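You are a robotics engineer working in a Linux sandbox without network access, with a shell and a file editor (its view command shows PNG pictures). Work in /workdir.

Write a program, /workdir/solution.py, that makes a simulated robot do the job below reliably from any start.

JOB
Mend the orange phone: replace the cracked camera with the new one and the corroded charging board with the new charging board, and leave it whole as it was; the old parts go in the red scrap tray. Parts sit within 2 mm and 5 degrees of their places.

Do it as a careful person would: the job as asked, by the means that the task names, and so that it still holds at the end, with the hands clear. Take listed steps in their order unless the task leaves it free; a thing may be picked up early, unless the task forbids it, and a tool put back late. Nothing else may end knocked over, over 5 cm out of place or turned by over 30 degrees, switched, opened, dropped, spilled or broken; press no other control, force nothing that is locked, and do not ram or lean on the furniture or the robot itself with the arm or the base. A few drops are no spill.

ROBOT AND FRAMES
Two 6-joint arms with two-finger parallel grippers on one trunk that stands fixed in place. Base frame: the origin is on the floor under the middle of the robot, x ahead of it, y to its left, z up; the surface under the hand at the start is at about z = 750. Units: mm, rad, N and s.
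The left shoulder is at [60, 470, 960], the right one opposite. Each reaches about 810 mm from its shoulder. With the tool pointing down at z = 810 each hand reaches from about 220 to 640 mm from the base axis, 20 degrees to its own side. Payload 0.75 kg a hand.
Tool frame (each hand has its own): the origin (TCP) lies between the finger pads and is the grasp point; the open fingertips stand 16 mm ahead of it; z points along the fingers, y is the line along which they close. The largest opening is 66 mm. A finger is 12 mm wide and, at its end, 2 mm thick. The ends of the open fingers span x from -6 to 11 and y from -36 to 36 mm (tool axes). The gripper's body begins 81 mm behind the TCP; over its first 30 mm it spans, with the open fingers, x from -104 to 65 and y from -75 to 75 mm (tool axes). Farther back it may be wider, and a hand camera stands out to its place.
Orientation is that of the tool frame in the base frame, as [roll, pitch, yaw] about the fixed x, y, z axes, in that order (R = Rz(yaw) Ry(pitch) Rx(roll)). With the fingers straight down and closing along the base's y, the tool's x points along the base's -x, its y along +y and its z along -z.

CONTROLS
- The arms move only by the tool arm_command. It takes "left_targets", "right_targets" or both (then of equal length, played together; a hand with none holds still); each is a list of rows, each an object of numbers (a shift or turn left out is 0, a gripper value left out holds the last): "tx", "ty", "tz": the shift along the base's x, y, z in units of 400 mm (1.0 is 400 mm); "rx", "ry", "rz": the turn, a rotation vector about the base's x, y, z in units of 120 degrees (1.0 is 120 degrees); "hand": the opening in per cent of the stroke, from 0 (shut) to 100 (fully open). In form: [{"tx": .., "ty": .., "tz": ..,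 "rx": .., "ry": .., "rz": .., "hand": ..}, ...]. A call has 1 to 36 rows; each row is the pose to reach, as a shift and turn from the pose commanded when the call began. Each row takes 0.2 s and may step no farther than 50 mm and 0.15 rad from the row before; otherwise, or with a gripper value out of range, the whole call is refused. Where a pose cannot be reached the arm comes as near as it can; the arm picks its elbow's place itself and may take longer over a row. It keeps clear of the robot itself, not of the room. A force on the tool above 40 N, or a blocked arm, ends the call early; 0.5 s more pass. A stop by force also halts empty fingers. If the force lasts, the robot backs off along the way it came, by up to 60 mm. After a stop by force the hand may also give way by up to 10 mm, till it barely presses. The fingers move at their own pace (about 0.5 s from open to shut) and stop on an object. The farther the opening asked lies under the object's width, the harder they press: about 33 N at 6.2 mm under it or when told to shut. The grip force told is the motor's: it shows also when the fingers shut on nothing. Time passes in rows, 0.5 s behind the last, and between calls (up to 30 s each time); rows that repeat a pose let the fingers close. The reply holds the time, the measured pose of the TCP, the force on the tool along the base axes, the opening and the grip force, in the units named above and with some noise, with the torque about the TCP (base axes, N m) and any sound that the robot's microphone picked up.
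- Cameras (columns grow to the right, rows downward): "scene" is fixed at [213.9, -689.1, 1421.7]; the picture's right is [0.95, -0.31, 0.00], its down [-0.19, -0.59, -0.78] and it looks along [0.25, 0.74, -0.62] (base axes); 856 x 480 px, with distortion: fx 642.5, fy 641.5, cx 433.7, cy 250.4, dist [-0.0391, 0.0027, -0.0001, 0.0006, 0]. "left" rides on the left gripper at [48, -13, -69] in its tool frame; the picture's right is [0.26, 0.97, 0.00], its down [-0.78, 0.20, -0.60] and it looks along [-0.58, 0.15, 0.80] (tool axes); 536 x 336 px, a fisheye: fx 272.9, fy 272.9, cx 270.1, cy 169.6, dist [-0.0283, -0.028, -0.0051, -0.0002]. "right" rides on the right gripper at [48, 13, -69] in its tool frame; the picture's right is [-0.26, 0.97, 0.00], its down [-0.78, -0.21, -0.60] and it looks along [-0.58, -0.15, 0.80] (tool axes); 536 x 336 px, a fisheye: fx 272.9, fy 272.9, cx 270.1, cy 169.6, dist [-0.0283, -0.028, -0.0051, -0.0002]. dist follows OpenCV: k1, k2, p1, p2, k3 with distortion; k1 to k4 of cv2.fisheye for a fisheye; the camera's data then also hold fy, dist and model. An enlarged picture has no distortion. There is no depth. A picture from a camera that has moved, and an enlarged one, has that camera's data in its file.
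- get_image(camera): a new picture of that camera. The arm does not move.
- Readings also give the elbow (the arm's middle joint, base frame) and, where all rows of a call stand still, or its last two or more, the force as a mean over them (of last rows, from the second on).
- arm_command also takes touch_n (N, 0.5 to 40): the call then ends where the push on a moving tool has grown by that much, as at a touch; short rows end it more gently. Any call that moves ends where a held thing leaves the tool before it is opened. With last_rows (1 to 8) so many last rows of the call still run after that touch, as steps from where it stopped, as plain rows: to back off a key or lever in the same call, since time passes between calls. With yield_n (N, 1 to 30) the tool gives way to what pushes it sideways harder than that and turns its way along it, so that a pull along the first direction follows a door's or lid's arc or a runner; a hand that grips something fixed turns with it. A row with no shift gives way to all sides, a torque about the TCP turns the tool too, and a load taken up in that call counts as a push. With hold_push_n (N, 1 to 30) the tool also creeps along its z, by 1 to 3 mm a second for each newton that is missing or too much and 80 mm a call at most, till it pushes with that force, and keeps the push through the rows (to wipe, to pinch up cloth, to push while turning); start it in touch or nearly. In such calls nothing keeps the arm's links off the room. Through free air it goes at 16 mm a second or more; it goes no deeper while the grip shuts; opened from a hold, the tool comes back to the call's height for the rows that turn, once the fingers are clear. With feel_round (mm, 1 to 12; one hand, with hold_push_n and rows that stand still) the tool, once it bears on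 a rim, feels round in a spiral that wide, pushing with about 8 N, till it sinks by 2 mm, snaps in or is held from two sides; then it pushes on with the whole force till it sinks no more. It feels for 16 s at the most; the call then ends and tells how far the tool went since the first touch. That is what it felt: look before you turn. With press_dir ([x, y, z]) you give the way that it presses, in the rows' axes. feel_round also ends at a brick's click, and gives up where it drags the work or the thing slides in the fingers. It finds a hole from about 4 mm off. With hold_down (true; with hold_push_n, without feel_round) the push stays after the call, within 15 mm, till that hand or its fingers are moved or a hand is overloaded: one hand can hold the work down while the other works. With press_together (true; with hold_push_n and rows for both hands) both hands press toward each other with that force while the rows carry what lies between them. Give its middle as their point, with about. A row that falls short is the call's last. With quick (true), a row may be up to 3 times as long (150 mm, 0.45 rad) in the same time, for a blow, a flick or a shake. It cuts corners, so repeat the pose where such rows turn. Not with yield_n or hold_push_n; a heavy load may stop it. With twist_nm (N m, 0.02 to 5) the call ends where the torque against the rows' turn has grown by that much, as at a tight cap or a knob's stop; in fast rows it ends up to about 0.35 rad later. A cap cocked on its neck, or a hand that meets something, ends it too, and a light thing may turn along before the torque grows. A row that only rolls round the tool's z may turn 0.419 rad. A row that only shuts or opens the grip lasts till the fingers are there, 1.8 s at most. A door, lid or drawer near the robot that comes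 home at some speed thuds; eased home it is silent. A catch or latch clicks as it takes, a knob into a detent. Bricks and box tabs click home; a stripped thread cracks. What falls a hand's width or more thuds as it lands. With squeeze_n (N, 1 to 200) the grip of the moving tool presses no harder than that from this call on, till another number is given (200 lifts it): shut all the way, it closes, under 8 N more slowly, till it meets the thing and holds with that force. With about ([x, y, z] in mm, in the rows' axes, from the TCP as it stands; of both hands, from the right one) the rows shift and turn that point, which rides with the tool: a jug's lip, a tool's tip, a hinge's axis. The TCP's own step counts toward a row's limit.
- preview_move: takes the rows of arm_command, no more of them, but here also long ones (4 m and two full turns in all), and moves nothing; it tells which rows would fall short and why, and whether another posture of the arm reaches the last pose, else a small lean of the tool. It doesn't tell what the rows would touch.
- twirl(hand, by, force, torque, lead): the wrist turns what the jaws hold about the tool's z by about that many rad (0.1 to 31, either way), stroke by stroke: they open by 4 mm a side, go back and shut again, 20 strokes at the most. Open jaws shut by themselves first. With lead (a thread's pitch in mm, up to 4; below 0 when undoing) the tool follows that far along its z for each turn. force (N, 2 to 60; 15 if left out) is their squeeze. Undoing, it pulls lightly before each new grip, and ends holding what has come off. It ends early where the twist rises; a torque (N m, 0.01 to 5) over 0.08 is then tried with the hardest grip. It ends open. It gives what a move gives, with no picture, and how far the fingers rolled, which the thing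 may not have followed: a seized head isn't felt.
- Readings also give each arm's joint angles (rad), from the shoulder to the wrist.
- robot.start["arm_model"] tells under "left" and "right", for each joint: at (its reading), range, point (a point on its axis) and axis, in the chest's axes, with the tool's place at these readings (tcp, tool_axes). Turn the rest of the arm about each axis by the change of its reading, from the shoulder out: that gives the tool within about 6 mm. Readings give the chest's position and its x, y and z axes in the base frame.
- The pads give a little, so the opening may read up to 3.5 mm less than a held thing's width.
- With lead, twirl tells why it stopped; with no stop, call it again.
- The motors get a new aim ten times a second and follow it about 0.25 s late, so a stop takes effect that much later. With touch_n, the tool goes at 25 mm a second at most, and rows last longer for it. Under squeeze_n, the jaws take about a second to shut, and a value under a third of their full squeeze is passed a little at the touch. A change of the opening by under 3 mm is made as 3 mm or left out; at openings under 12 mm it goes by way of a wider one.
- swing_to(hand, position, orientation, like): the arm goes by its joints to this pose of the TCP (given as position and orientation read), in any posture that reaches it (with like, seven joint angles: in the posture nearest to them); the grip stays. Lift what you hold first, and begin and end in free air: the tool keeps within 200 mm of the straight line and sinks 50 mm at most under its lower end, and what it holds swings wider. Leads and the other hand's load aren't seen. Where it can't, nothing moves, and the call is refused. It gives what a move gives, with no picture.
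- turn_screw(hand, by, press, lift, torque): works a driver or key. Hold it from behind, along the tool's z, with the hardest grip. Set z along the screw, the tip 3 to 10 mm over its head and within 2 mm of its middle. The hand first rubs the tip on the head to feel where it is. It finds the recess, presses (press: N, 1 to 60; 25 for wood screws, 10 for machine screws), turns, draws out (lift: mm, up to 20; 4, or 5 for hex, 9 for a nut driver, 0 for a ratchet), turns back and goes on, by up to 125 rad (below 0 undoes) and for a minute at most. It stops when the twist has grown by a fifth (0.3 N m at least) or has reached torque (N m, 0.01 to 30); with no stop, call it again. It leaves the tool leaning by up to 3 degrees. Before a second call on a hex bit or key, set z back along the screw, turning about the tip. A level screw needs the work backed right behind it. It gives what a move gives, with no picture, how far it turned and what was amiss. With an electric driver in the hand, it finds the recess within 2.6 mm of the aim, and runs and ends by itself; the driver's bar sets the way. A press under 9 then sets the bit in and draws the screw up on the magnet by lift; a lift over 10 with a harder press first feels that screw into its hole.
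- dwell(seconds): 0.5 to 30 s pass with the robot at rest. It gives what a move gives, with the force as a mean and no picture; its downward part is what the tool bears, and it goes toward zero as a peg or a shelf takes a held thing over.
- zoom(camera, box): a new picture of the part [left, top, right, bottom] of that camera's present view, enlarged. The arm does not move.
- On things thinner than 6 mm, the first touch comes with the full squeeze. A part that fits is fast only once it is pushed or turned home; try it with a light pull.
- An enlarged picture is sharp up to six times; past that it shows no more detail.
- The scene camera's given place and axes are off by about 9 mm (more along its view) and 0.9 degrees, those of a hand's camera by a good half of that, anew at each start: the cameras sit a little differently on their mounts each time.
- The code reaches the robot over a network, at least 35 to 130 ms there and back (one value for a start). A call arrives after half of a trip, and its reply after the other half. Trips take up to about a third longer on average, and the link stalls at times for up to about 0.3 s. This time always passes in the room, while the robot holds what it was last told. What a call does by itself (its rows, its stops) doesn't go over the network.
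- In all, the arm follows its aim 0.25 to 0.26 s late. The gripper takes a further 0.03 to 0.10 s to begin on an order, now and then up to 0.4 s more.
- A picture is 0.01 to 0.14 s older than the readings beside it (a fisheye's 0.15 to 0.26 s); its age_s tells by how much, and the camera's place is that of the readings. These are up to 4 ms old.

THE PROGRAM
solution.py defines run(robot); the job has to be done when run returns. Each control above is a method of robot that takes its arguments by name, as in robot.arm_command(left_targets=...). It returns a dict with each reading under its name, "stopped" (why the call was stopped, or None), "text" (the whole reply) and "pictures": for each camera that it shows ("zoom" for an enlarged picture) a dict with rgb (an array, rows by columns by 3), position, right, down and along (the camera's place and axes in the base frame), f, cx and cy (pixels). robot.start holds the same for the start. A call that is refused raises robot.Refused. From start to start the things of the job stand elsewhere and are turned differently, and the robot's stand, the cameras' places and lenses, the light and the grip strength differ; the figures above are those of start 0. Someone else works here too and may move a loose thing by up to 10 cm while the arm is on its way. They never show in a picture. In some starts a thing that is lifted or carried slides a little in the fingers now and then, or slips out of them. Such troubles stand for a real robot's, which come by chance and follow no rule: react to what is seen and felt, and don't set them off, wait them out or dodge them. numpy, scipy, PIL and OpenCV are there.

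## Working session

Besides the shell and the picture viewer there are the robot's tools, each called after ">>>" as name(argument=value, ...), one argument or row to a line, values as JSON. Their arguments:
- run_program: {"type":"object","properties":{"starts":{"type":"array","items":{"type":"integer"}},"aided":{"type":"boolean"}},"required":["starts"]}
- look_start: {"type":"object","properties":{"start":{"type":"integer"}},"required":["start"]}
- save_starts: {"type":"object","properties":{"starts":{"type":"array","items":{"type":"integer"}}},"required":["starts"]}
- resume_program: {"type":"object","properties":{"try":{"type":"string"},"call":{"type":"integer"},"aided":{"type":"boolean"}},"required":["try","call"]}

Start 0 reads:
clock: 0.0
left_position: [346.6, 64.1, 966.9]
left_orientation: [3.122, -0.014, 3.136]
left_wrist_force: [-0.6, -0.1, -0.6]
left_ft_torque: [0.02, -0.02, 0.01]
left_opening: 66.0
left_finger_force: 0.0
left_joint angles: [0.956, 0.529, 0.0, 1.117, 0.0, 1.52, 0.949]
left_elbow: [176.9, 303.9, 1188.9]
right_position: [302.5, -183.1, 1098.7]
right_orientation: [-3.126, -0.016, -3.136]
right_wrist_force: [0.1, 0.2, 0.2]
right_ft_torque: [0.04, 0.02, -0.01]
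right_opening: 66.0
right_finger_force: 0.0
right_joint angles: [0.867, 0.08, 0.0, 1.342, 0.002, 1.74, 0.862]
right_elbow: [114.0, -406.0, 1254.0]
chest position: [-0.0, 0.1, 960.1]
chest axes: [[1.0, 0.0, 0.0], [0.0, 1.0, 0.0], [0.0, 0.0, 1.0]]
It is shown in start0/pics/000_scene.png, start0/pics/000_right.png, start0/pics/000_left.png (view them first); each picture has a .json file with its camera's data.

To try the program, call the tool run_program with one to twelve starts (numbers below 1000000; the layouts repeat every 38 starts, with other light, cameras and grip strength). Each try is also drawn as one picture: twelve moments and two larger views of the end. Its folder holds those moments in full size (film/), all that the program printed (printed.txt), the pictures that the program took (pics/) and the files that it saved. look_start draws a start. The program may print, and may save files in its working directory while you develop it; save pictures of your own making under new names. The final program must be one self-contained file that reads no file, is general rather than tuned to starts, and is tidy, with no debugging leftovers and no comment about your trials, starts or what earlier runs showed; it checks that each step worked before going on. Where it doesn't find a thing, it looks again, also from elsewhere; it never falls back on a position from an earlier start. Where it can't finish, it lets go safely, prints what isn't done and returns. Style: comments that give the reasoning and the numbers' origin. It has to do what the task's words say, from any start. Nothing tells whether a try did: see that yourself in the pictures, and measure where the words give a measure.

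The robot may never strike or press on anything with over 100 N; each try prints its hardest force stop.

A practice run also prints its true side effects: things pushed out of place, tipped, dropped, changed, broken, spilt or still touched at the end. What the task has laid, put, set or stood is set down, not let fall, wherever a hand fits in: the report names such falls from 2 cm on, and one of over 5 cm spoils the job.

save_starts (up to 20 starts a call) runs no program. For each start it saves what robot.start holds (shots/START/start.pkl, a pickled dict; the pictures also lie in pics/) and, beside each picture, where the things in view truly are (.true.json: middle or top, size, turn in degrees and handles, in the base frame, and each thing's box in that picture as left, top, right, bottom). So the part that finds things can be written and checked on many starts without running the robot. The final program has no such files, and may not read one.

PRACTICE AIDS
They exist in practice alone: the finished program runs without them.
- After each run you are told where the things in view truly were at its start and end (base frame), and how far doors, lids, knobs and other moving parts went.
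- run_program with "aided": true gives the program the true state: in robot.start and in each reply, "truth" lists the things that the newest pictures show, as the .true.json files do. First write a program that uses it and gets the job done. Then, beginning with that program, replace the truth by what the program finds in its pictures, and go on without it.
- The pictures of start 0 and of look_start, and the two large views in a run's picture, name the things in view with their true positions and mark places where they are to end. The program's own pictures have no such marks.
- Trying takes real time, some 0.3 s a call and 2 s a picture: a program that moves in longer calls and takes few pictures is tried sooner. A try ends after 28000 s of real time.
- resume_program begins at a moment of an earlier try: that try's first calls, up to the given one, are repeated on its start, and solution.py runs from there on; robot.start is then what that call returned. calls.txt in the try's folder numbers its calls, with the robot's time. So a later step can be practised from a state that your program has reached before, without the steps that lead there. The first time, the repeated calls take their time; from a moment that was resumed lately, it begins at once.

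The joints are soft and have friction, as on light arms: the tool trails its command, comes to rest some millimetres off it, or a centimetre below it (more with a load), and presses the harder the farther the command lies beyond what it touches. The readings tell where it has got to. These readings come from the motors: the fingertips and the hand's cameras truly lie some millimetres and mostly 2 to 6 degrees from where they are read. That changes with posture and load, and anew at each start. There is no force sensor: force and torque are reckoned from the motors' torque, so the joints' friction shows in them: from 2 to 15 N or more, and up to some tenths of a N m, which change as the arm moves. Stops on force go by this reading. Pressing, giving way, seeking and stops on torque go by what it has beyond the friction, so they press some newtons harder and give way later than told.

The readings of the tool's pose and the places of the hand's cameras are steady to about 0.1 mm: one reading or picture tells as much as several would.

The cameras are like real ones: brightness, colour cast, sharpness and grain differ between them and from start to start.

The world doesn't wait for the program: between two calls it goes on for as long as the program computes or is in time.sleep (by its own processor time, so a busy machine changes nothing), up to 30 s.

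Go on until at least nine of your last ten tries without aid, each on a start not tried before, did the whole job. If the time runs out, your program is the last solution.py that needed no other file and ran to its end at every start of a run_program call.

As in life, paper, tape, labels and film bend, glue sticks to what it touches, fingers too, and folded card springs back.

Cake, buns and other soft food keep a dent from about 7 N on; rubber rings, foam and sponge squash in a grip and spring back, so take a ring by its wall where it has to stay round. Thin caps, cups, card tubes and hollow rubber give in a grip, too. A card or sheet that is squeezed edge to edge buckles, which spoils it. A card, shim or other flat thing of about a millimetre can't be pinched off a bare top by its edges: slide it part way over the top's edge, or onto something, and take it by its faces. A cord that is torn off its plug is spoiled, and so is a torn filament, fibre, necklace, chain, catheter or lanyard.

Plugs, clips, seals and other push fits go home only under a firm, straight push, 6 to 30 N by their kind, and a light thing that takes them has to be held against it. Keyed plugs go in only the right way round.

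```bash
cd /workdir; ls -laR . | head -50; cat start0/pics/*.json; nproc; python3 -c "import cv2,numpy,scipy;print(cv2.__version__,numpy.__version__,scipy.__version__)"
```

```text
.:
total 16
drwxr-xr-x  4 agent agent 4096 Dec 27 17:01 .
drwxr-xr-x 22 root  root  4096 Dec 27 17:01 ..
drwxr-xr-x  2 agent agent 4096 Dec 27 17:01 pics
drwxr-xr-x  3 agent agent 4096 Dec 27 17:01 start0

./pics:
total 8
drwxr-xr-x 2 agent agent 4096 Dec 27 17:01 .
drwxr-xr-x 4 agent agent 4096 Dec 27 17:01 ..

./start0:
total 12
drwxr-xr-x 3 agent agent 4096 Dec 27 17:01 .
drwxr-xr-x 4 agent agent 4096 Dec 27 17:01 ..
drwxr-xr-x 2 agent agent 4096 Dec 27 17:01 pics

./start0/pics:
total 1248
drwxr-xr-x 2 agent agent   4096 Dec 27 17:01 .
drwxr-xr-x 3 agent agent   4096 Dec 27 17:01 ..
-rw-r--r-- 1 agent agent    272 Jan  1  1970 000_left.json
-rw-r--r-- 1 agent agent 300945 Jan  1  1970 000_left.png
-rw-r--r-- 1 agent agent    275 Jan  1  1970 000_right.json
-rw-r--r-- 1 agent agent 275882 Jan  1  1970 000_right.png
-rw-r--r-- 1 agent agent    276 Jan  1  1970 000_scene.json
-rw-r--r-- 1 agent agent 673978 Jan  1  1970 000_scene.png
{"position": [298.8, 50.2, 1036.3], "right": [-0.2504, 0.9679, 0.0226], "down": [0.7844, 0.1892, 0.5907], "along": [0.5674, 0.1657, -0.8066], "f": 272.9, "cx": 270.1, "cy": 169.6, "fy": 272.9, "dist": [-0.0283, -0.028, -0.0051, -0.0002], "model": "fisheye", "age_s": 0.22}{"position": [256.1, -169.7, 1169.5], "right": [0.251, 0.9679, -0.0182], "down": [0.7851, -0.1925, 0.5886], "along": [0.5662, -0.162, -0.8082], "f": 272.9, "cx": 270.1, "cy": 169.6, "fy": 272.9, "dist": [-0.0283, -0.028, -0.0051, -0.0002], "model": "fisheye", "age_s": 0.199}{"position": [213.9, -689.1, 1421.7], "right": [0.9498, -0.3129, 0.0], "down": [-0.1944, -0.5901, -0.7836], "along": [0.2452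, 0.7442, -0.6213], "f": 642.5, "cx": 433.7, "cy": 250.4, "fy": 641.5, "dist": [-0.0391, 0.0027, -0.0001, 0.0006, 0], "model": "radial", "age_s": 0.076}2
4.12.0 2.3.5 1.16.1
```

View /workdir/start0/pics/000_scene.png

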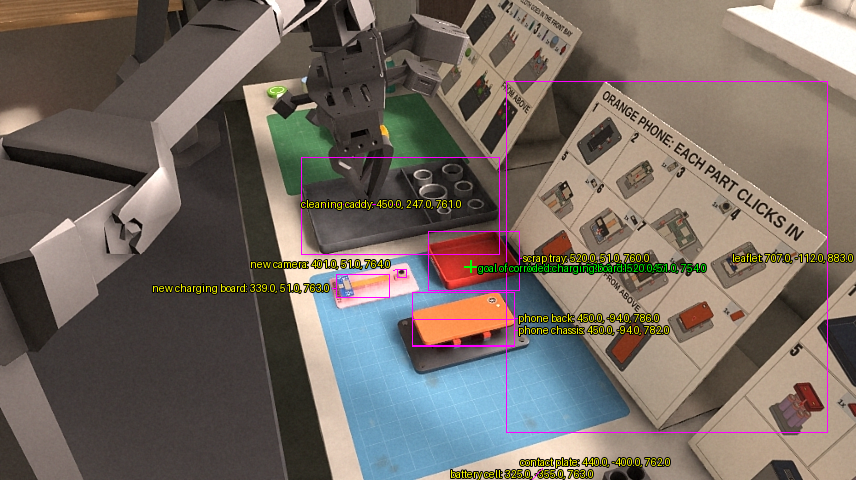

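View /workdir/start0/pics/000_right.png

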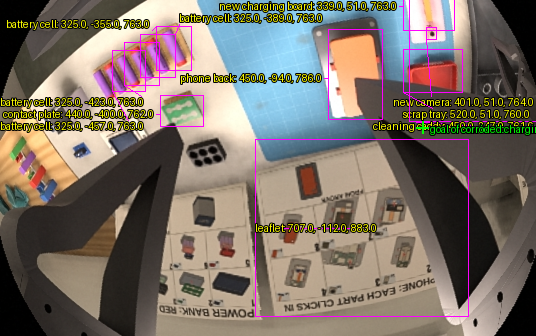

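View /workdir/start0/pics/000_left.png

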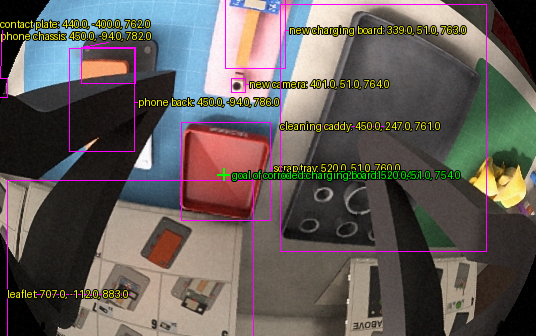

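>>> save_starts(
  starts=[0,1,2,3,4,5,6,7,8,9,10,11,12,13,14,15,16,17,18,19],
)

```text
shots/0: start.pkl, pics/000_scene.true.json, pics/000_right.true.json, pics/000_left.true.json
shots/1: start.pkl, pics/000_scene.true.json, pics/000_right.true.json, pics/000_left.true.json
shots/2: start.pkl, pics/000_scene.true.json, pics/000_right.true.json, pics/000_left.true.json
shots/3: start.pkl, pics/000_scene.true.json, pics/000_right.true.json, pics/000_left.true.json
shots/4: start.pkl, pics/000_scene.true.json, pics/000_right.true.json, pics/000_left.true.json
shots/5: start.pkl, pics/000_scene.true.json, pics/000_right.true.json, pics/000_left.true.json
shots/6: start.pkl, pics/000_scene.true.json, pics/000_right.true.json, pics/000_left.true.json
shots/7: start.pkl, pics/000_scene.true.json, pics/000_right.true.json, pics/000_left.true.json
shots/8: start.pkl, pics/000_scene.true.json, pics/000_right.true.json, pics/000_left.true.json
shots/9: start.pkl, pics/000_scene.true.json, pics/000_right.true.json, pics/000_left.true.json
shots/10: start.pkl, pics/000_scene.true.json, pics/000_right.true.json, pics/000_left.true.json
shots/11: start.pkl, pics/000_scene.true.json, pics/000_right.true.json, pics/000_left.true.json
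shots/12: start.pkl, pics/000_scene.true.json, pics/000_right.true.json, pics/000_left.true.json
shots/13: start.pkl, pics/000_scene.true.json, pics/000_right.true.json, pics/000_left.true.json
shots/14: start.pkl, pics/000_scene.true.json, pics/000_right.true.json, pics/000_left.true.json
shots/15: start.pkl, pics/000_scene.true.json, pics/000_right.true.json, pics/000_left.true.json
shots/16: start.pkl, pics/000_scene.true.json, pics/000_right.true.json, pics/000_left.true.json
shots/17: start.pkl, pics/000_scene.true.json, pics/000_right.true.json, pics/000_left.true.json
shots/18: start.pkl, pics/000_scene.true.json, pics/000_right.true.json, pics/000_left.true.json
shots/19: start.pkl, pics/000_scene.true.json, pics/000_right.true.json, pics/000_left.true.json
```

```bash
cd /workdir; cat > solution.py <<'E'
import numpy as np, cv2
def run(robot):
    print(robot.start.keys())
    print(robot.start['text'])
    print(robot.start.get('truth'))
    print(robot.start['arm_model'])
    for b in ([500,70,840,440],[560,100,700,240],[660,150,800,290],[520,170,660,310],[600,230,740,380],[380,270,540,380],[320,250,430,320],[410,285,520,350]):
        r=robot.zoom(camera='scene',box=b)
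        print(r['text'], {k:(v if k!='rgb' else v.shape) for k,v in r['pictures']['zoom'].items()})
E
```

```text
(no output)
```

>>> run_program(
  starts=[0],
  aided=true,
)

```text
start 0: the program ran to its end; ended at 1 s after 8 calls; force stops 0; side effects: none; picture: runs/002_start0/film.png
truly, at the start (base frame, mm): phone chassis middle [450.0, -94.0, 782.0], turned -90.0 degrees; new camera middle [401.0, 51.0, 764.0], turned -90.0 degrees; new charging board middle [339.0, 51.0, 763.0], turned -90.0 degrees; phone back middle [450.0, -94.0, 786.0], turned -90.0 degrees; red scrap tray top [520.0, 51.0, 754.0], turned -90.0 degrees; scrap tray middle [520.0, 51.0, 760.0], turned -90.0 degrees; cleaning caddy middle [450.0, 247.0, 761.0], turned -90.0 degrees; battery cell middle [325.0, -355.0, 763.0], turned -90.0 degrees; battery cell middle [325.0, -389.0, 763.0], turned -90.0 degrees; battery cell middle [325.0, -423.0, 763.0], turned -90.0 degrees; leaflet middle [707.0, -112.0, 883.0], turned -86.0 degrees; contact plate middle [440.0, -400.0, 762.0], turned -90.0 degrees; battery cell middle [325.0, -457.0, 763.0], turned -90.0 degrees
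truly, at the end (base frame, mm): phone chassis middle [450.0, -94.0, 782.0], turned -90.0 degrees; new camera middle [401.0, 51.0, 764.0], turned -90.0 degrees; new charging board middle [339.0, 51.0, 763.0], turned -90.0 degrees; mainboard cover middle [496.0, -94.0, 786.0], turned -90.0 degrees; phone back middle [450.0, -94.0, 786.0], turned -90.0 degrees; cracked camera middle [501.0, -77.0, 786.0], turned -90.0 degrees; red scrap tray top [520.0, 51.0, 754.0], turned -90.0 degrees; scrap tray middle [520.0, 51.0, 760.0], turned -90.0 degrees; cleaning caddy middle [450.0, 247.0, 761.0], turned -90.0 degrees; battery cell middle [325.0, -355.0, 763.0], turned -90.0 degrees; battery cell middle [325.0, -389.0, 763.0], turned -90.0 degrees; battery cell middle [325.0, -423.0, 763.0], turned -90.0 degrees; leaflet middle [707.0, -112.0, 883.0], turned -86.0 degrees; contact plate middle [440.0, -400.0, 762.0], turned -90.0 degrees; battery cell middle [325.0, -457.0, 763.0], turned -90.0 degrees
.0047, 0.0149], [-0.0049, 0.9999, -0.0153], [-0.0149, -0.0154, -0.9998]]}}
1.27 times; it has an f, cx and cy of its own {'position': array([ 213.9, -689.1, 1421.7]), 'right': array([ 0.9498, -0.3129,  0.    ]), 'down': array([-0.1944, -0.5901, -0.7836]), 'along': array([ 0.2452,  0.7442, -0.6213]), 'f': 815.8, 'cx': 272.4, 'cy': 233.4, 'age_s': 0.079, 'rgb': (479, 856, 3)}
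3.39 times; it has an f, cx and cy of its own {'position': array([ 213.9, -689.1, 1421.7]), 'right': array([ 0.9498, -0.3129,  0.    ]), 'down': array([-0.1944, -0.5901, -0.7836]), 'along': array([ 0.2452,  0.7442, -0.6213]), 'f': 2177.1, 'cx': -241.2, 'cy': 514.5, 'age_s': 0.092, 'rgb': (479, 856, 3)}
3.37 times; it has an f, cx and cy of its own {'position': array([ 213.9, -689.1, 1421.7]), 'right': array([ 0.9498, -0.3129,  0.    ]), 'down': array([-0.1944, -0.5901, -0.7836]), 'along': array([ 0.2452,  0.7442, -0.6213]), 'f': 2166.6, 'cx': -580.8, 'cy': 343.4, 'age_s': 0.085, 'rgb': (479, 856, 3)}
3.40 times; it has an f, cx and cy of its own {'position': array([ 213.9, -689.1, 1421.7]), 'right': array([ 0.9498, -0.3129,  0.    ]), 'down': array([-0.1944, -0.5901, -0.7836]), 'along': array([ 0.2452,  0.7442, -0.6213]), 'f': 2183.7, 'cx': -105.3, 'cy': 275.0, 'age_s': 0.098, 'rgb': (479, 856, 3)}
3.16 times; it has an f, cx and cy of its own {'position': array([ 213.9, -689.1, 1421.7]), 'right': array([ 0.9498, -0.3129,  0.    ]), 'down': array([-0.1944, -0.5901, -0.7836]), 'along': array([ 0.2452,  0.7442, -0.6213]), 'f': 2029.4, 'cx': -323.8, 'cy': 64.9, 'age_s': 0.091, 'rgb': (479, 856, 3)}
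4.33 times; it has an f, cx and cy of its own {'position': array([ 213.9, -689.1, 1421.7]), 'right': array([ 0.9498, -0.3129,  0.    ]), 'down': array([-0.1944, -0.5901, -0.7836]), 'along': array([ 0.2452,  0.7442, -0.6213]), 'f': 2785.1, 'cx': 313.6, 'cy': -85.2, 'age_s': 0.084, 'rgb': (479, 856, 3)}
6.81 times; it has an f, cx and cy of its own {'position': array([ 213.9, -689.1, 1421.7]), 'right': array([ 0.9498, -0.3129,  0.    ]), 'down': array([-0.1944, -0.5901, -0.7836]), 'along': array([ 0.2452,  0.7442, -0.6213]), 'f': 4378.1, 'cx': 828.8, 'cy': 2.9, 'age_s': 0.077, 'rgb': (479, 856, 3)}
7.34 times; it has an f, cx and cy of its own {'position': array([ 213.9, -689.1, 1421.7]), 'right': array([ 0.9498, -0.3129,  0.    ]), 'down': array([-0.1944, -0.5901, -0.7836]), 'along': array([ 0.2452,  0.7442, -0.6213]), 'f': 4717.4, 'cx': 197.8, 'cy': -254.4, 'age_s': 0.091, 'rgb': (479, 856, 3)}
```

```bash
cd /workdir; ls -R runs/002_start0; head -c 6000 runs/002_start0/printed.txt; echo; cat shots/0/pics/000_scene.true.json; cat runs/002_start0/calls.txt
```

```text
runs/002_start0:
calls.txt
film
film.png
pics
printed.txt
solution.py

runs/002_start0/film:
00_0s.png
01_0s.png
02_0s.png
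03_0s.png
04_0s.png
05_0s.png
06_1s.png
07_1s.png
08_1s.png
09_1s.png
10_1s.png
11_1s.png

runs/002_start0/pics:
000_left.json
000_left.png
000_right.json
000_right.png
000_scene.json
000_scene.png
001_zoom.json
001_zoom.png
002_zoom.json
002_zoom.png
003_zoom.json
003_zoom.png
004_zoom.json
004_zoom.png
005_zoom.json
005_zoom.png
006_zoom.json
006_zoom.png
007_zoom.json
007_zoom.png
008_zoom.json
008_zoom.png
dict_keys(['stopped', 'text', 'clock', 'left_position', 'left_orientation', 'left_wrist_force', 'left_ft_torque', 'left_opening', 'left_finger_force', 'left_joint angles', 'left_elbow', 'right_position', 'right_orientation', 'right_wrist_force', 'right_ft_torque', 'right_opening', 'right_finger_force', 'right_joint angles', 'right_elbow', 'chest position', 'chest axes', 'truth', 'pictures', 'arm_model'])
clock: 0.0
left_position: [346.6, 64.1, 966.9]
left_orientation: [3.122, -0.014, 3.136]
left_wrist_force: [-0.6, -0.1, -0.6]
left_ft_torque: [0.02, -0.02, 0.01]
left_opening: 66.0
left_finger_force: 0.0
left_joint angles: [0.956, 0.529, 0.0, 1.117, 0.0, 1.52, 0.949]
left_elbow: [176.9, 303.9, 1188.9]
right_position: [302.5, -183.1, 1098.7]
right_orientation: [-3.126, -0.016, -3.136]
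right_wrist_force: [0.1, 0.2, 0.2]
right_ft_torque: [0.04, 0.02, -0.01]
right_opening: 66.0
right_finger_force: 0.0
right_joint angles: [0.867, 0.08, 0.0, 1.342, 0.002, 1.74, 0.862]
right_elbow: [114.0, -406.0, 1254.0]
chest position: [-0.0, 0.1, 960.1]
chest axes: [[1.0, 0.0, 0.0], [0.0, 1.0, 0.0], [0.0, 0.0, 1.0]]
[{'name': 'phone chassis', 'centre': [450.0, -94.0, 782.0], 'size': [64.0, 134.0, 5.0], 'yaw': -90.0, 'tilt': 0, 'foot_top_z': [780.0, 785.0]}, {'name': 'new camera', 'centre': [401.0, 51.0, 764.0], 'size': [12.0, 12.0, 5.0], 'yaw': -90.0, 'tilt': 0, 'foot_top_z': [761.0, 766.0]}, {'name': 'new charging board', 'centre': [339.0, 51.0, 763.0], 'size': [48.0, 80.0, 4.0], 'yaw': -90.0, 'tilt': 0, 'foot_top_z': [761.0, 765.0]}, {'name': 'phone back', 'centre': [450.0, -94.0, 786.0], 'size': [64.0, 134.0, 6.0], 'yaw': -90.0, 'tilt': 0, 'foot_top_z': [783.0, 790.0]}, {'name': 'red scrap tray', 'top': [520.0, 51.0, 754.0], 'size': [92.0, 116.0], 'yaw': -90.0}, {'name': 'scrap tray', 'centre': [520.0, 51.0, 760.0], 'size': [100.0, 124.0, 20.0], 'yaw': -90.0, 'tilt': 0, 'foot_top_z': [750.0, 770.0]}, {'name': 'cleaning caddy', 'centre': [450.0, 247.0, 761.0], 'size': [196.0, 322.0, 22.0], 'yaw': -90.0, 'tilt': 0, 'foot_top_z': [750.0, 772.0]}, {'name': 'battery cell', 'centre': [325.0, -355.0, 763.0], 'size': [18.0, 18.0, 65.0], 'yaw': -90.0, 'tilt': 90, 'foot_top_z': [754.0, 773.0]}, {'name': 'battery cell', 'centre': [325.0, -389.0, 763.0], 'size': [18.0, 18.0, 65.0], 'yaw': -90.0, 'tilt': 90, 'foot_top_z': [754.0, 773.0]}, {'name': 'battery cell', 'centre': [325.0, -423.0, 763.0], 'size': [18.0, 18.0, 65.0], 'yaw': -90.0, 'tilt': 90, 'foot_top_z': [754.0, 773.0]}, {'name': 'leaflet', 'centre': [707.0, -112.0, 883.0], 'size': [420.0, 193.0, 265.0], 'yaw': -86.0, 'tilt':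 0, 'foot_top_z': [750.0, 1015.0]}, {'name': 'contact plate', 'centre': [440.0, -400.0, 762.0], 'size': [69.0, 47.0, 2.0], 'yaw': -90.0, 'tilt': 0, 'foot_top_z': [761.0, 763.0]}, {'name': 'battery cell', 'centre': [325.0, -457.0, 763.0], 'size': [18.0, 18.0, 65.0], 'yaw': -90.0, 'tilt': 90, 'foot_top_z': [754.0, 773.0]}]
{'left': {'at': [0.95592, 0.52866, 0.0, 1.11701, 0.0, 1.52053, 0.94911], 'range': [[-3.05433, 3.05433], [-1.81514, 1.22173], [0.0, 0.0], [0.03491, 3.10669], [-3.05433, 3.05433], [-1.8326, 2.19911], [-3.05433, 3.05433]], 'point': [[60.0, 470.0, -48.0], [60.0, 470.0, 0.0], [60.0, 470.0, 0.0], [177.0, 304.4, 229.0], [292.0, 141.5, 214.0], [349.5, 60.0, 206.5], [348.0, 62.1, 101.8]], 'axis': [[0.0, 0.0, -1.0], [0.8168, 0.5769, 0.0], [0.0, 0.0, 0.0], [0.8168, 0.5769, 0.0], [-0.5752, 0.8146, 0.0748], [0.8168, 0.5769, -0.0001], [0.0142, -0.02, 0.9997]], 'slides': [False, False, False, False, False, False, False], 'tcp': [346.8, 64.0, 6.9], 'tool_axes': [[-0.9999, 0.006, 0.0135], [0.0062, 0.9998, 0.02], [-0.0134, 0.02, -0.9997]]}, 'right': {'at': [0.86813, 0.08011, 0.0, 1.34251, 0.00209, 1.74062, 0.86272], 'range': [[-3.05433, 3.05433], [-1.81514, 1.22173], [0.0, 0.0], [0.03491, 3.10669], [-3.05433, 3.05433], [-1.8326, 2.19911], [-3.05433, 3.05433]], 'point': [[60.0, -470.0, -48.1], [60.0, -470.0, 0.0], [60.0, -470.0, 0.0], [113.9, -406.4, 294.3], [241.7, -255.4, 323.8], [305.7, -179.9, 338.5], [304.0, -181.6, 233.8]], 'axis': [[0.0, 0.0, 1.0], [-0.7631, 0.6463, 0.0], [0.0, 0.0, 0.0], [-0.7631, 0.6463, 0.0], [0.6392, 0.7548, 0.1475], [-0.7633, 0.6461, 0.002], [-0.0156, -0.0154, -0.9998]], 'slides': [False, False, False, False, False, False, False], 'tcp': [302.6, -183.0, 138.8], 'tool_axes': [[-0.9999, -0.0047, 0.0149], [-0.0049, 0.9999, -0.0153], [-0.0149, -0.0154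, -0.9998]]}}
1.27 times; it has an f, cx and cy of its own {'position': array([ 213.9, -689.1, 1421.7]), 'right': array([ 0.9498, -0.3129,  0.    ]), 'down': array([-0.1944, -0.5901, -0.7836]), 'along': array([ 0.2452,  0.7442, -0.6213]), 'f': 815.8, 'cx': 272.4, 'cy': 233.4, 'age_s': 0.079, 'rgb': (479, 856, 3)}
3.39 times; it has an f, cx and cy of its own {'position': array([ 213.9, -689.1, 1421.7]), 'right': array([ 0.9498, -0.3129,  0.    ]), 'down': array([-0.1944, -0.5901, -0.7836]), 'along': array([ 0.2452,  0.7442, -0.6213]), 'f': 2177.1, 'cx': -241.2, 'cy': 514.5, 'age_s': 0.092, 'rgb': (479, 856, 3)}
3.37 times; it has an f, cx and cy of its own {'position': array([ 213.9, -689.1, 1421.7]), 'right': array([ 0.9498, -0.3129,  0.    ]), 'down': array([-0.1944, -0.5901, -0.7836]), 'along': array([ 0.2452,  0.7442, -0.6213]), 'f': 2166.6, 'cx': -580.8, 'cy': 343.4, 'age_s': 0.085, 'rgb': (479, 856, 3)}
3.40 times; it has an f, cx and cy of its own {'position': array([ 213.9, -689.1, 1421.7]), 'right': array([ 0.9498, -0.3129,  0.    ]), 'down': array([-0.1944, -0.5901, -0.7836]), 'along': array([ 0.2452,  0.7442, -0.6213]), 'f': 2183.7, 'cx': -105.3, 'cy': 275.0, 'age_s': 0.098, 'rgb': (479, 856, 3)}
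3.16 times; it has an f, cx and cy of its own {'position': array([ 213.9, -689.1, 1421.7]), 'right': array([ 0.9498, -0.3129,  0.    ]), 'down': array([-0.1944, -0.5901, -0.7836]), 'along': array([ 0.2452,  0.7442, -0.6213]), 'f': 2029.4, 'cx': -323.8, 'cy': 64.9, 'age_s': 0.091, 'rgb': (479, 856, 3)}
4.33 times; it has an f, cx and cy of its own {'position': array([
{"time_s": 0.0, "things": [{"name": "phone chassis", "centre": [450.0, -94.0, 782.0], "size": [64.0, 134.0, 5.0], "yaw": -90.0, "tilt": 0, "foot_top_z": [780.0, 785.0], "box": [412, 319, 514, 346]}, {"name": "new camera", "centre": [401.0, 51.0, 764.0], "size": [12.0, 12.0, 5.0], "yaw": -90.0, "tilt": 0, "foot_top_z": [761.0, 766.0], "box": [397, 269, 406, 277]}, {"name": "new charging board", "centre": [339.0, 51.0, 763.0], "size": [48.0, 80.0, 4.0], "yaw": -90.0, "tilt": 0, "foot_top_z": [761.0, 765.0], "box": [336, 274, 389, 297]}, {"name": "phone back", "centre": [450.0, -94.0, 786.0], "size": [64.0, 134.0, 6.0], "yaw": -90.0, "tilt": 0, "foot_top_z": [783.0, 790.0], "box": [412, 292, 514, 345]}, {"name": "red scrap tray", "top": [520.0, 51.0, 754.0], "size": [92.0, 116.0], "yaw": -90.0}, {"name": "scrap tray", "centre": [520.0, 51.0, 760.0], "size": [100.0, 124.0, 20.0], "yaw": -90.0, "tilt": 0, "foot_top_z": [750.0, 770.0], "box": [428, 231, 519, 290]}, {"name": "cleaning caddy", "centre": [450.0, 247.0, 761.0], "size": [196.0, 322.0, 22.0], "yaw": -90.0, "tilt": 0, "foot_top_z": [750.0, 772.0], "box": [301, 157, 499, 254]}, {"name": "battery cell", "centre": [325.0, -355.0, 763.0], "size": [18.0, 18.0, 65.0], "yaw": -90.0, "tilt": 90, "foot_top_z": [754.0, 773.0], "box": [450, 501, 466, 506]}, {"name": "battery cell", "centre": [325.0, -389.0, 763.0], "size": [18.0, 18.0, 65.0], "yaw": -90.0, "tilt":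 90, "foot_top_z": [754.0, 773.0]}, {"name": "battery cell", "centre": [325.0, -423.0, 763.0], "size": [18.0, 18.0, 65.0], "yaw": -90.0, "tilt": 90, "foot_top_z": [754.0, 773.0]}, {"name": "leaflet", "centre": [707.0, -112.0, 883.0], "size": [420.0, 193.0, 265.0], "yaw": -86.0, "tilt": 0, "foot_top_z": [750.0, 1015.0], "box": [506, 81, 827, 432]}, {"name": "contact plate", "centre": [440.0, -400.0, 762.0], "size": [69.0, 47.0, 2.0], "yaw": -90.0, "tilt": 0, "foot_top_z": [761.0, 763.0], "box": [520, 492, 564, 505]}, {"name": "battery cell", "centre": [325.0, -457.0, 763.0], "size": [18.0, 18.0, 65.0], "yaw": -90.0, "tilt": 90, "foot_top_z": [754.0, 773.0]}]}1 0.1 s zoom
2 0.1 s zoom
3 0.2 s zoom
4 0.3 s zoom
5 0.3 s zoom
6 0.4 s zoom
7 0.5 s zoom
8 0.6 s zoom
```

View /workdir/runs/002_start0/film.png

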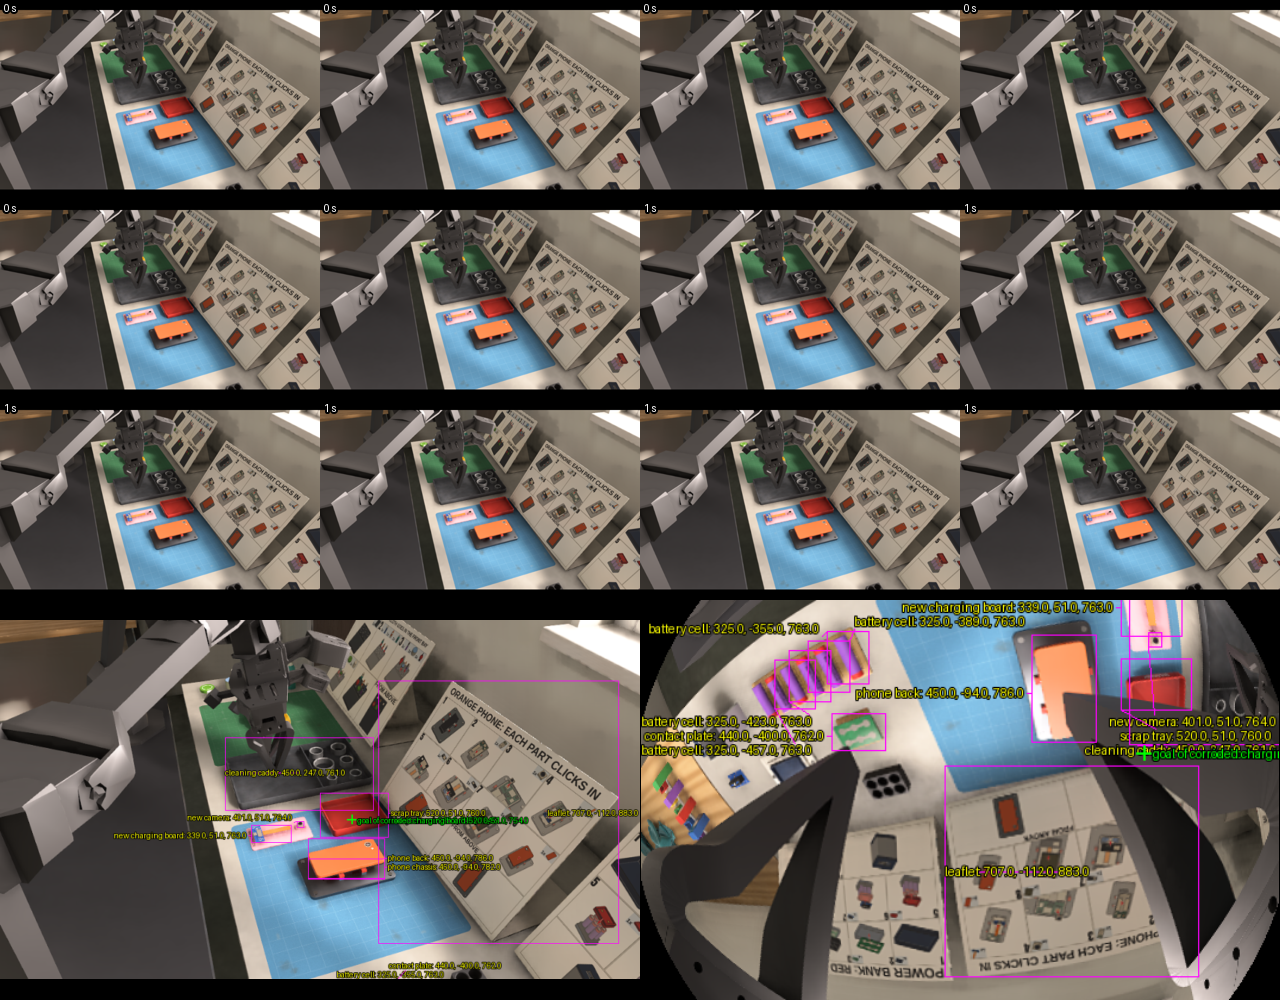

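View /workdir/runs/002_start0/pics/001_zoom.png

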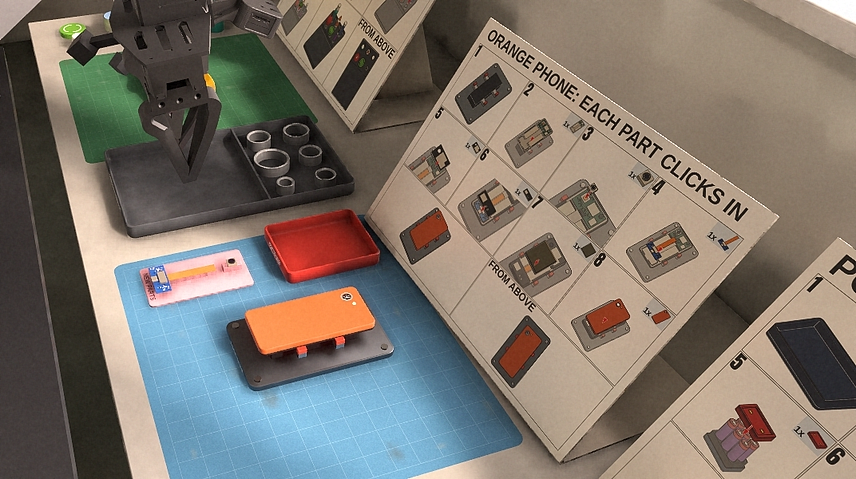

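View /workdir/runs/002_start0/pics/002_zoom.png

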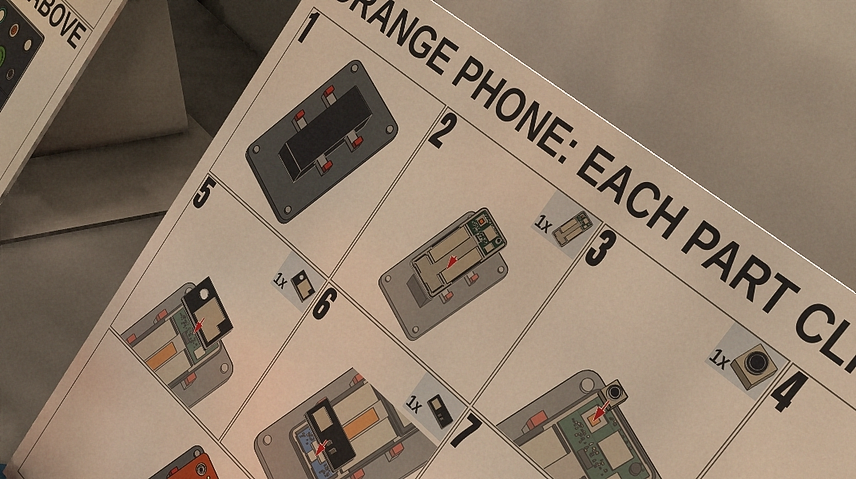

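View /workdir/runs/002_start0/pics/004_zoom.png

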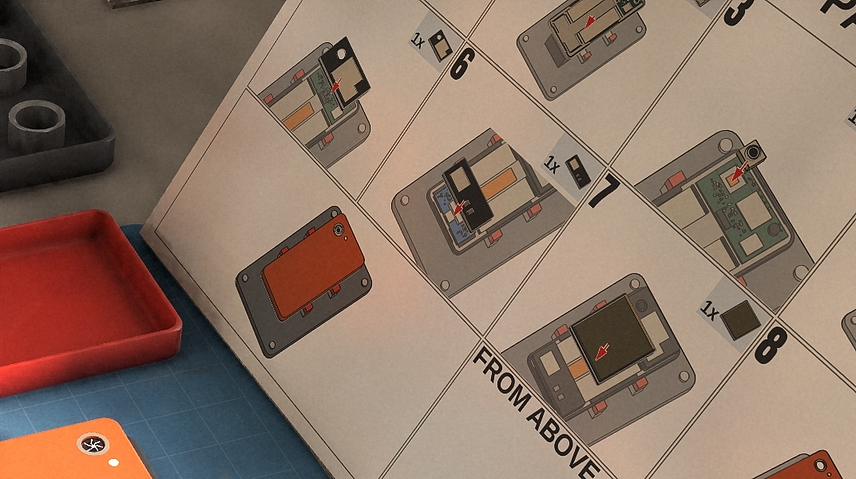

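View /workdir/runs/002_start0/pics/006_zoom.png

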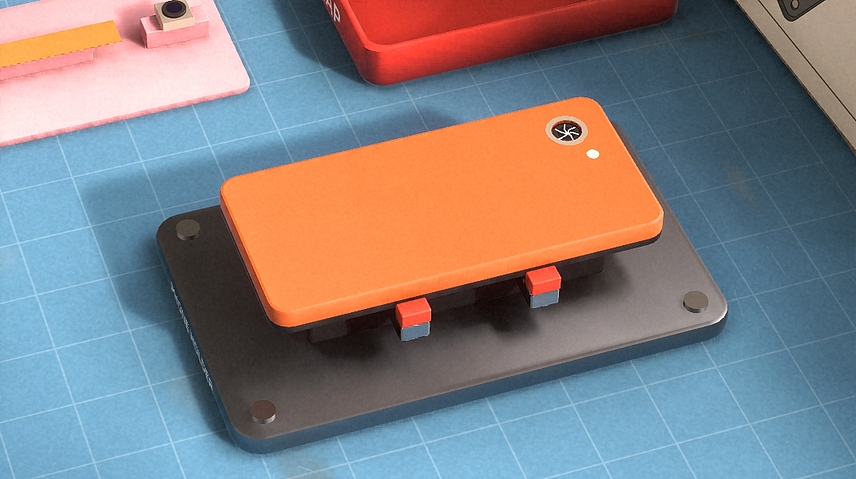

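View /workdir/runs/002_start0/pics/007_zoom.png

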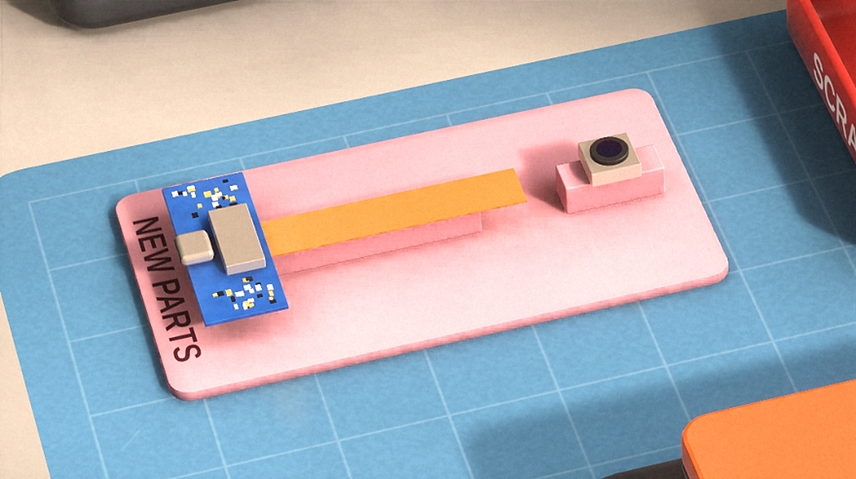

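```bash
cd /workdir; cat > /tmp/m.py <<'E'
import json,glob,pickle,numpy as np,cv2
ims=[]
for s in range(20):
    t={}
    for c in ('scene','left','right'):
        for x in json.load(open(f'shots/{s}/pics/000_{c}.true.json'))['things']: t[x['name']]=x
    d=pickle.load(open(f'shots/{s}/start.pkl','rb'))
    print(s,*[f"{n[:12]}:{t[n].get('centre')}/{t[n]['yaw']}" for n in ('phone chassis','new camera','new charging board','scrap tray','leaflet') if n in t])
    print('    ',d['left_position'],d['right_position'],d['chest position'],d['pictures']['scene']['position'],d['pictures']['scene']['f'],d['pictures']['left']['f'], sorted(set(t)-{'phone chassis','new camera','new charging board','scrap tray','leaflet','red scrap tray','phone back'}))
    ims.append(cv2.resize(d['pictures']['scene']['rgb'][:,:,::-1],(535,300),interpolation=cv2.INTER_AREA))
cv2.imwrite('/tmp/a.png',np.vstack([np.hstack(ims[i*3:i*3+3]) for i in range(4)]))
E
python3 /tmp/m.py
```

```text
0 phone chassi:[450.0, -94.0, 782.0]/-90.0 new camera:[401.0, 51.0, 764.0]/-90.0 new charging:[339.0, 51.0, 763.0]/-90.0 scrap tray:[520.0, 51.0, 760.0]/-90.0 leaflet:[707.0, -112.0, 883.0]/-86.0
     [346.6, 64.1, 966.9] [302.5, -183.1, 1098.7] [-0.0, 0.1, 960.1] [ 213.9 -689.1 1421.7] 642.5 272.9 ['battery cell', 'cleaning caddy', 'contact plate']
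1 phone chassi:[500.0, -144.0, 782.0]/-90.0 new camera:[451.0, 1.0, 764.0]/-90.0 new charging:[389.0, 1.0, 763.0]/-90.0 scrap tray:[565.0, -16.0, 760.0]/78.0
     [347.6, 59.8, 966.9] [299.0, -189.5, 1093.0] [-0.1, 0.1, 960.1] [ 205.  -664.5 1500.2] 642.5 272.9 ['battery cell', 'cleaning caddy']
2 phone chassi:[450.0, -94.0, 782.0]/-90.0 new camera:[401.0, 51.0, 764.0]/-90.0 new charging:[339.0, 51.0, 763.0]/-90.0 scrap tray:[520.0, 51.0, 760.0]/-90.0
     [338.3, 102.5, 996.2] [347.1, -232.1, 1019.9] [0.1, -0.0, 960.0] [ 275.2 -687.9 1388.4] 642.5 272.9 ['battery cell', 'cell spacer', 'cleaning caddy', 'contact plate', 'cracked camera']
3 phone chassi:[500.0, -94.0, 782.0]/-90.0 new camera:[451.0, 51.0, 764.0]/-90.0 new charging:[389.0, 51.0, 763.0]/-90.0 scrap tray:[590.0, 43.0, 760.0]/-172.0
     [400.0, 118.6, 967.0] [312.5, -165.1, 1039.2] [-0.1, -0.1, 960.0] [ 200.  -700.1 1353.8] 642.5 272.9 ['battery cell', 'cleaning caddy', 'contact plate']
4 phone chassi:[450.0, -194.0, 782.0]/-90.0 new camera:[401.0, -49.0, 764.0]/-90.0 new charging:[339.0, -49.0, 763.0]/-90.0 scrap tray:[520.0, -49.0, 760.0]/-90.0 leaflet:[712.0, -216.0, 883.0]/-88.0
     [351.1, 26.9, 966.2] [394.7, -304.0, 1068.8] [-0.0, 0.1, 959.8] [ 223.8 -852.8 1317.8] 642.5 272.9 ['battery cell', 'cell spacer', 'cleaning caddy', 'contact plate']
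5 phone chassi:[450.0, -194.0, 782.0]/-90.0 new camera:[401.0, -49.0, 764.0]/-90.0 new charging:[339.0, -47.0, 763.0]/-88.0 scrap tray:[549.0, -87.0, 760.0]/-125.0
     [351.5, 26.1, 998.4] [390.0, -390.0, 1099.1] [-0.1, -0.1, 959.8] [  59.8 -773.9 1387.3] 642.5 272.9 ['battery cell', 'cell spacer', 'cleaning caddy', 'contact plate', 'power bank foot']
6 phone chassi:[450.0, -194.0, 782.0]/-90.0 new camera:[401.0, -49.0, 764.0]/-90.0 new charging:[339.0, -49.0, 763.0]/-90.0 scrap tray:[549.0, -90.0, 760.0]/-129.0
     [289.2, 3.9, 1038.3] [336.3, -325.4, 1067.4] [-0.0, 0.1, 960.0] [ 178.4  719.5 1650.3] 642.5 272.9 ['battery cell', 'cell spacer', 'cleaning caddy', 'contact plate']
7 phone chassi:[450.0, -94.0, 782.0]/-90.0 new camera:[401.0, 51.0, 764.0]/-90.0 new charging:[339.0, 51.0, 763.0]/-90.0 scrap tray:[490.0, 45.0, 760.0]/161.0
     [345.1, 76.8, 1032.5] [367.1, -198.5, 1021.2] [0.1, 0.1, 959.8] [  62.2  588.1 1293.6] 642.5 272.9 ['battery cell', 'cell spacer', 'cleaning caddy', 'contact plate']
8 phone chassi:[450.0, -94.0, 782.0]/-90.0 new camera:[401.0, 51.0, 764.0]/-90.0 new charging:[339.0, 51.0, 763.0]/-90.0 scrap tray:[520.0, 51.0, 760.0]/-90.0 leaflet:[740.0, -10.0, 883.0]/-91.0
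     [339.0, 98.2, 968.2] [315.2, -160.0, 1054.0] [0.1, -0.1, 959.9] [  15.9 -635.  1809.2] 642.5 272.9 ['battery cell', 'cell spacer', 'cleaning caddy', 'contact plate']
9 phone chassi:[450.0, -94.0, 782.0]/-90.0 new camera:[401.0, 51.0, 764.0]/-90.0 new charging:[339.0, 51.0, 763.0]/-90.0 scrap tray:[520.0, 51.0, 760.0]/-90.0
     [345.3, 74.3, 1015.6] [307.9, -174.4, 1079.6] [-0.0, -0.1, 959.9] [ 322.7 -663.  1509.6] 642.5 272.9 ['battery cell', 'cleaning caddy', 'contact plate', 'cracked camera']
10 phone chassi:[450.0, -94.0, 782.0]/-90.0 new camera:[401.0, 51.0, 764.0]/-90.0 new charging:[339.0, 51.0, 763.0]/-90.0 scrap tray:[520.0, 51.0, 760.0]/-90.0
     [328.5, 129.9, 991.4] [307.8, -173.5, 1078.4] [-0.2, 0.1, 960.1] [ 268.9 -575.9 1487.4] 642.5 272.9 ['battery cell', 'cleaning caddy', 'contact plate', 'cracked camera']
11 phone chassi:[450.0, -144.0, 782.0]/-90.0 new camera:[401.0, 1.0, 764.0]/-90.0 new charging:[338.0, 0.0, 763.0]/-87.0 scrap tray:[520.0, 1.0, 760.0]/-90.0
     [286.2, 39.7, 1059.2] [435.5, -307.3, 1037.2] [0.0, 0.1, 960.0] [ 227.9 -813.  1312.4] 642.5 272.9 ['battery cell', 'cell spacer', 'cleaning caddy', 'contact plate', 'cracked camera']
12 phone chassi:[500.0, -144.0, 782.0]/-90.0 new camera:[451.0, 1.0, 764.0]/-90.0 new charging:[389.0, 1.0, 763.0]/-90.0 scrap tray:[570.0, 1.0, 760.0]/-90.0
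     [339.1, 100.5, 1033.6] [328.7, -258.2, 1047.9] [0.1, -0.0, 960.0] [ 387.4 -622.5 1568.4] 642.5 272.9 ['battery cell', 'cell spacer', 'cleaning caddy', 'contact plate', 'cracked camera']
13 phone chassi:[500.0, -144.0, 782.0]/-90.0 new camera:[451.0, 1.0, 764.0]/-90.0 new charging:[389.0, 1.0, 763.0]/-90.0
     [283.4, 56.1, 1048.9] [409.5, -347.3, 993.5] [-0.1, 0.0, 960.1] [ 249.6  359.7 1499. ] 642.5 272.9 ['battery cell', 'cell spacer', 'cleaning caddy', 'contact plate', 'cracked camera', 'power bank foot']
14 phone chassi:[450.0, -94.0, 782.0]/-90.0 new camera:[401.0, 51.0, 764.0]/-90.0 new charging:[339.0, 51.0, 763.0]/-90.0 scrap tray:[520.0, 51.0, 760.0]/-90.0 leaflet:[713.0, -88.0, 883.0]/-90.0
     [282.1, 63.3, 1057.1] [367.0, -198.1, 991.5] [-0.0, 0.0, 959.9] [ 214.6  523.3 1414.4] 642.5 272.9 ['battery cell', 'cell spacer', 'cleaning caddy', 'contact plate']
15 phone chassi:[450.0, -94.0, 782.0]/-90.0 new camera:[401.0, 51.0, 764.0]/-90.0 new charging:[339.0, 51.0, 763.0]/-90.0 scrap tray:[520.0, 51.0, 760.0]/-90.0
     [338.5, 101.6, 1031.3] [319.2, -151.5, 1019.5] [0.1, 0.1, 960.0] [ 279.2 -720.3 1396. ] 642.5 272.9 ['battery cell', 'cell spacer', 'cleaning caddy', 'contact plate']
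16 phone chassi:[450.0, -94.0, 782.0]/-90.0 new camera:[401.0, 51.0, 764.0]/-90.0 new charging:[339.0, 51.0, 763.0]/-90.0 scrap tray:[520.0, 51.0, 760.0]/-90.0
     [284.6, 54.8, 1049.0] [359.1, -213.6, 1035.8] [-0.0, -0.1, 960.0] [ 387.3  478.9 1573.2] 642.5 272.9 ['battery cell', 'cell spacer', 'cleaning caddy', 'contact plate', 'cracked camera']
17 phone chassi:[450.0, -94.0, 782.0]/-90.0 new camera:[401.0, 51.0, 764.0]/-90.0 new charging:[339.0, 51.0, 763.0]/-90.0 scrap tray:[483.0, 50.0, 760.0]/10.0
     [332.7, 120.3, 1001.9] [396.1, -220.9, 1002.0] [0.3, 0.0, 959.9] [ 232.5  597.3 1388.9] 642.5 272.9 ['battery cell', 'cell spacer', 'cleaning caddy', 'contact plate', 'power bank foot']
18 phone chassi:[450.0, -94.0, 782.0]/-90.0 new camera:[401.0, 51.0, 764.0]/-90.0 new charging:[339.0, 51.0, 763.0]/-90.0 scrap tray:[501.0, 53.0, 760.0]/-66.0
     [270.3, 102.8, 1070.9] [301.7, -184.2, 1073.8] [-0.2, -0.1, 960.1] [ 242.4 -712.4 1401.9] 642.5 272.9 ['battery cell', 'cell spacer', 'cleaning caddy', 'contact plate']
19 phone chassi:[450.0, -94.0, 782.0]/-90.0 new camera:[401.0, 51.0, 764.0]/-90.0 new charging:[336.0, 50.0, 763.0]/-89.0 scrap tray:[498.0, 35.0, 760.0]/-165.0
     [346.1, 68.1, 1022.8] [398.6, -246.5, 1011.8] [0.1, 0.1, 959.8] [ 260.2  581.6 1437.5] 642.5 272.9 ['battery cell', 'cell spacer', 'cleaning caddy', 'contact plate', 'cracked camera']
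```

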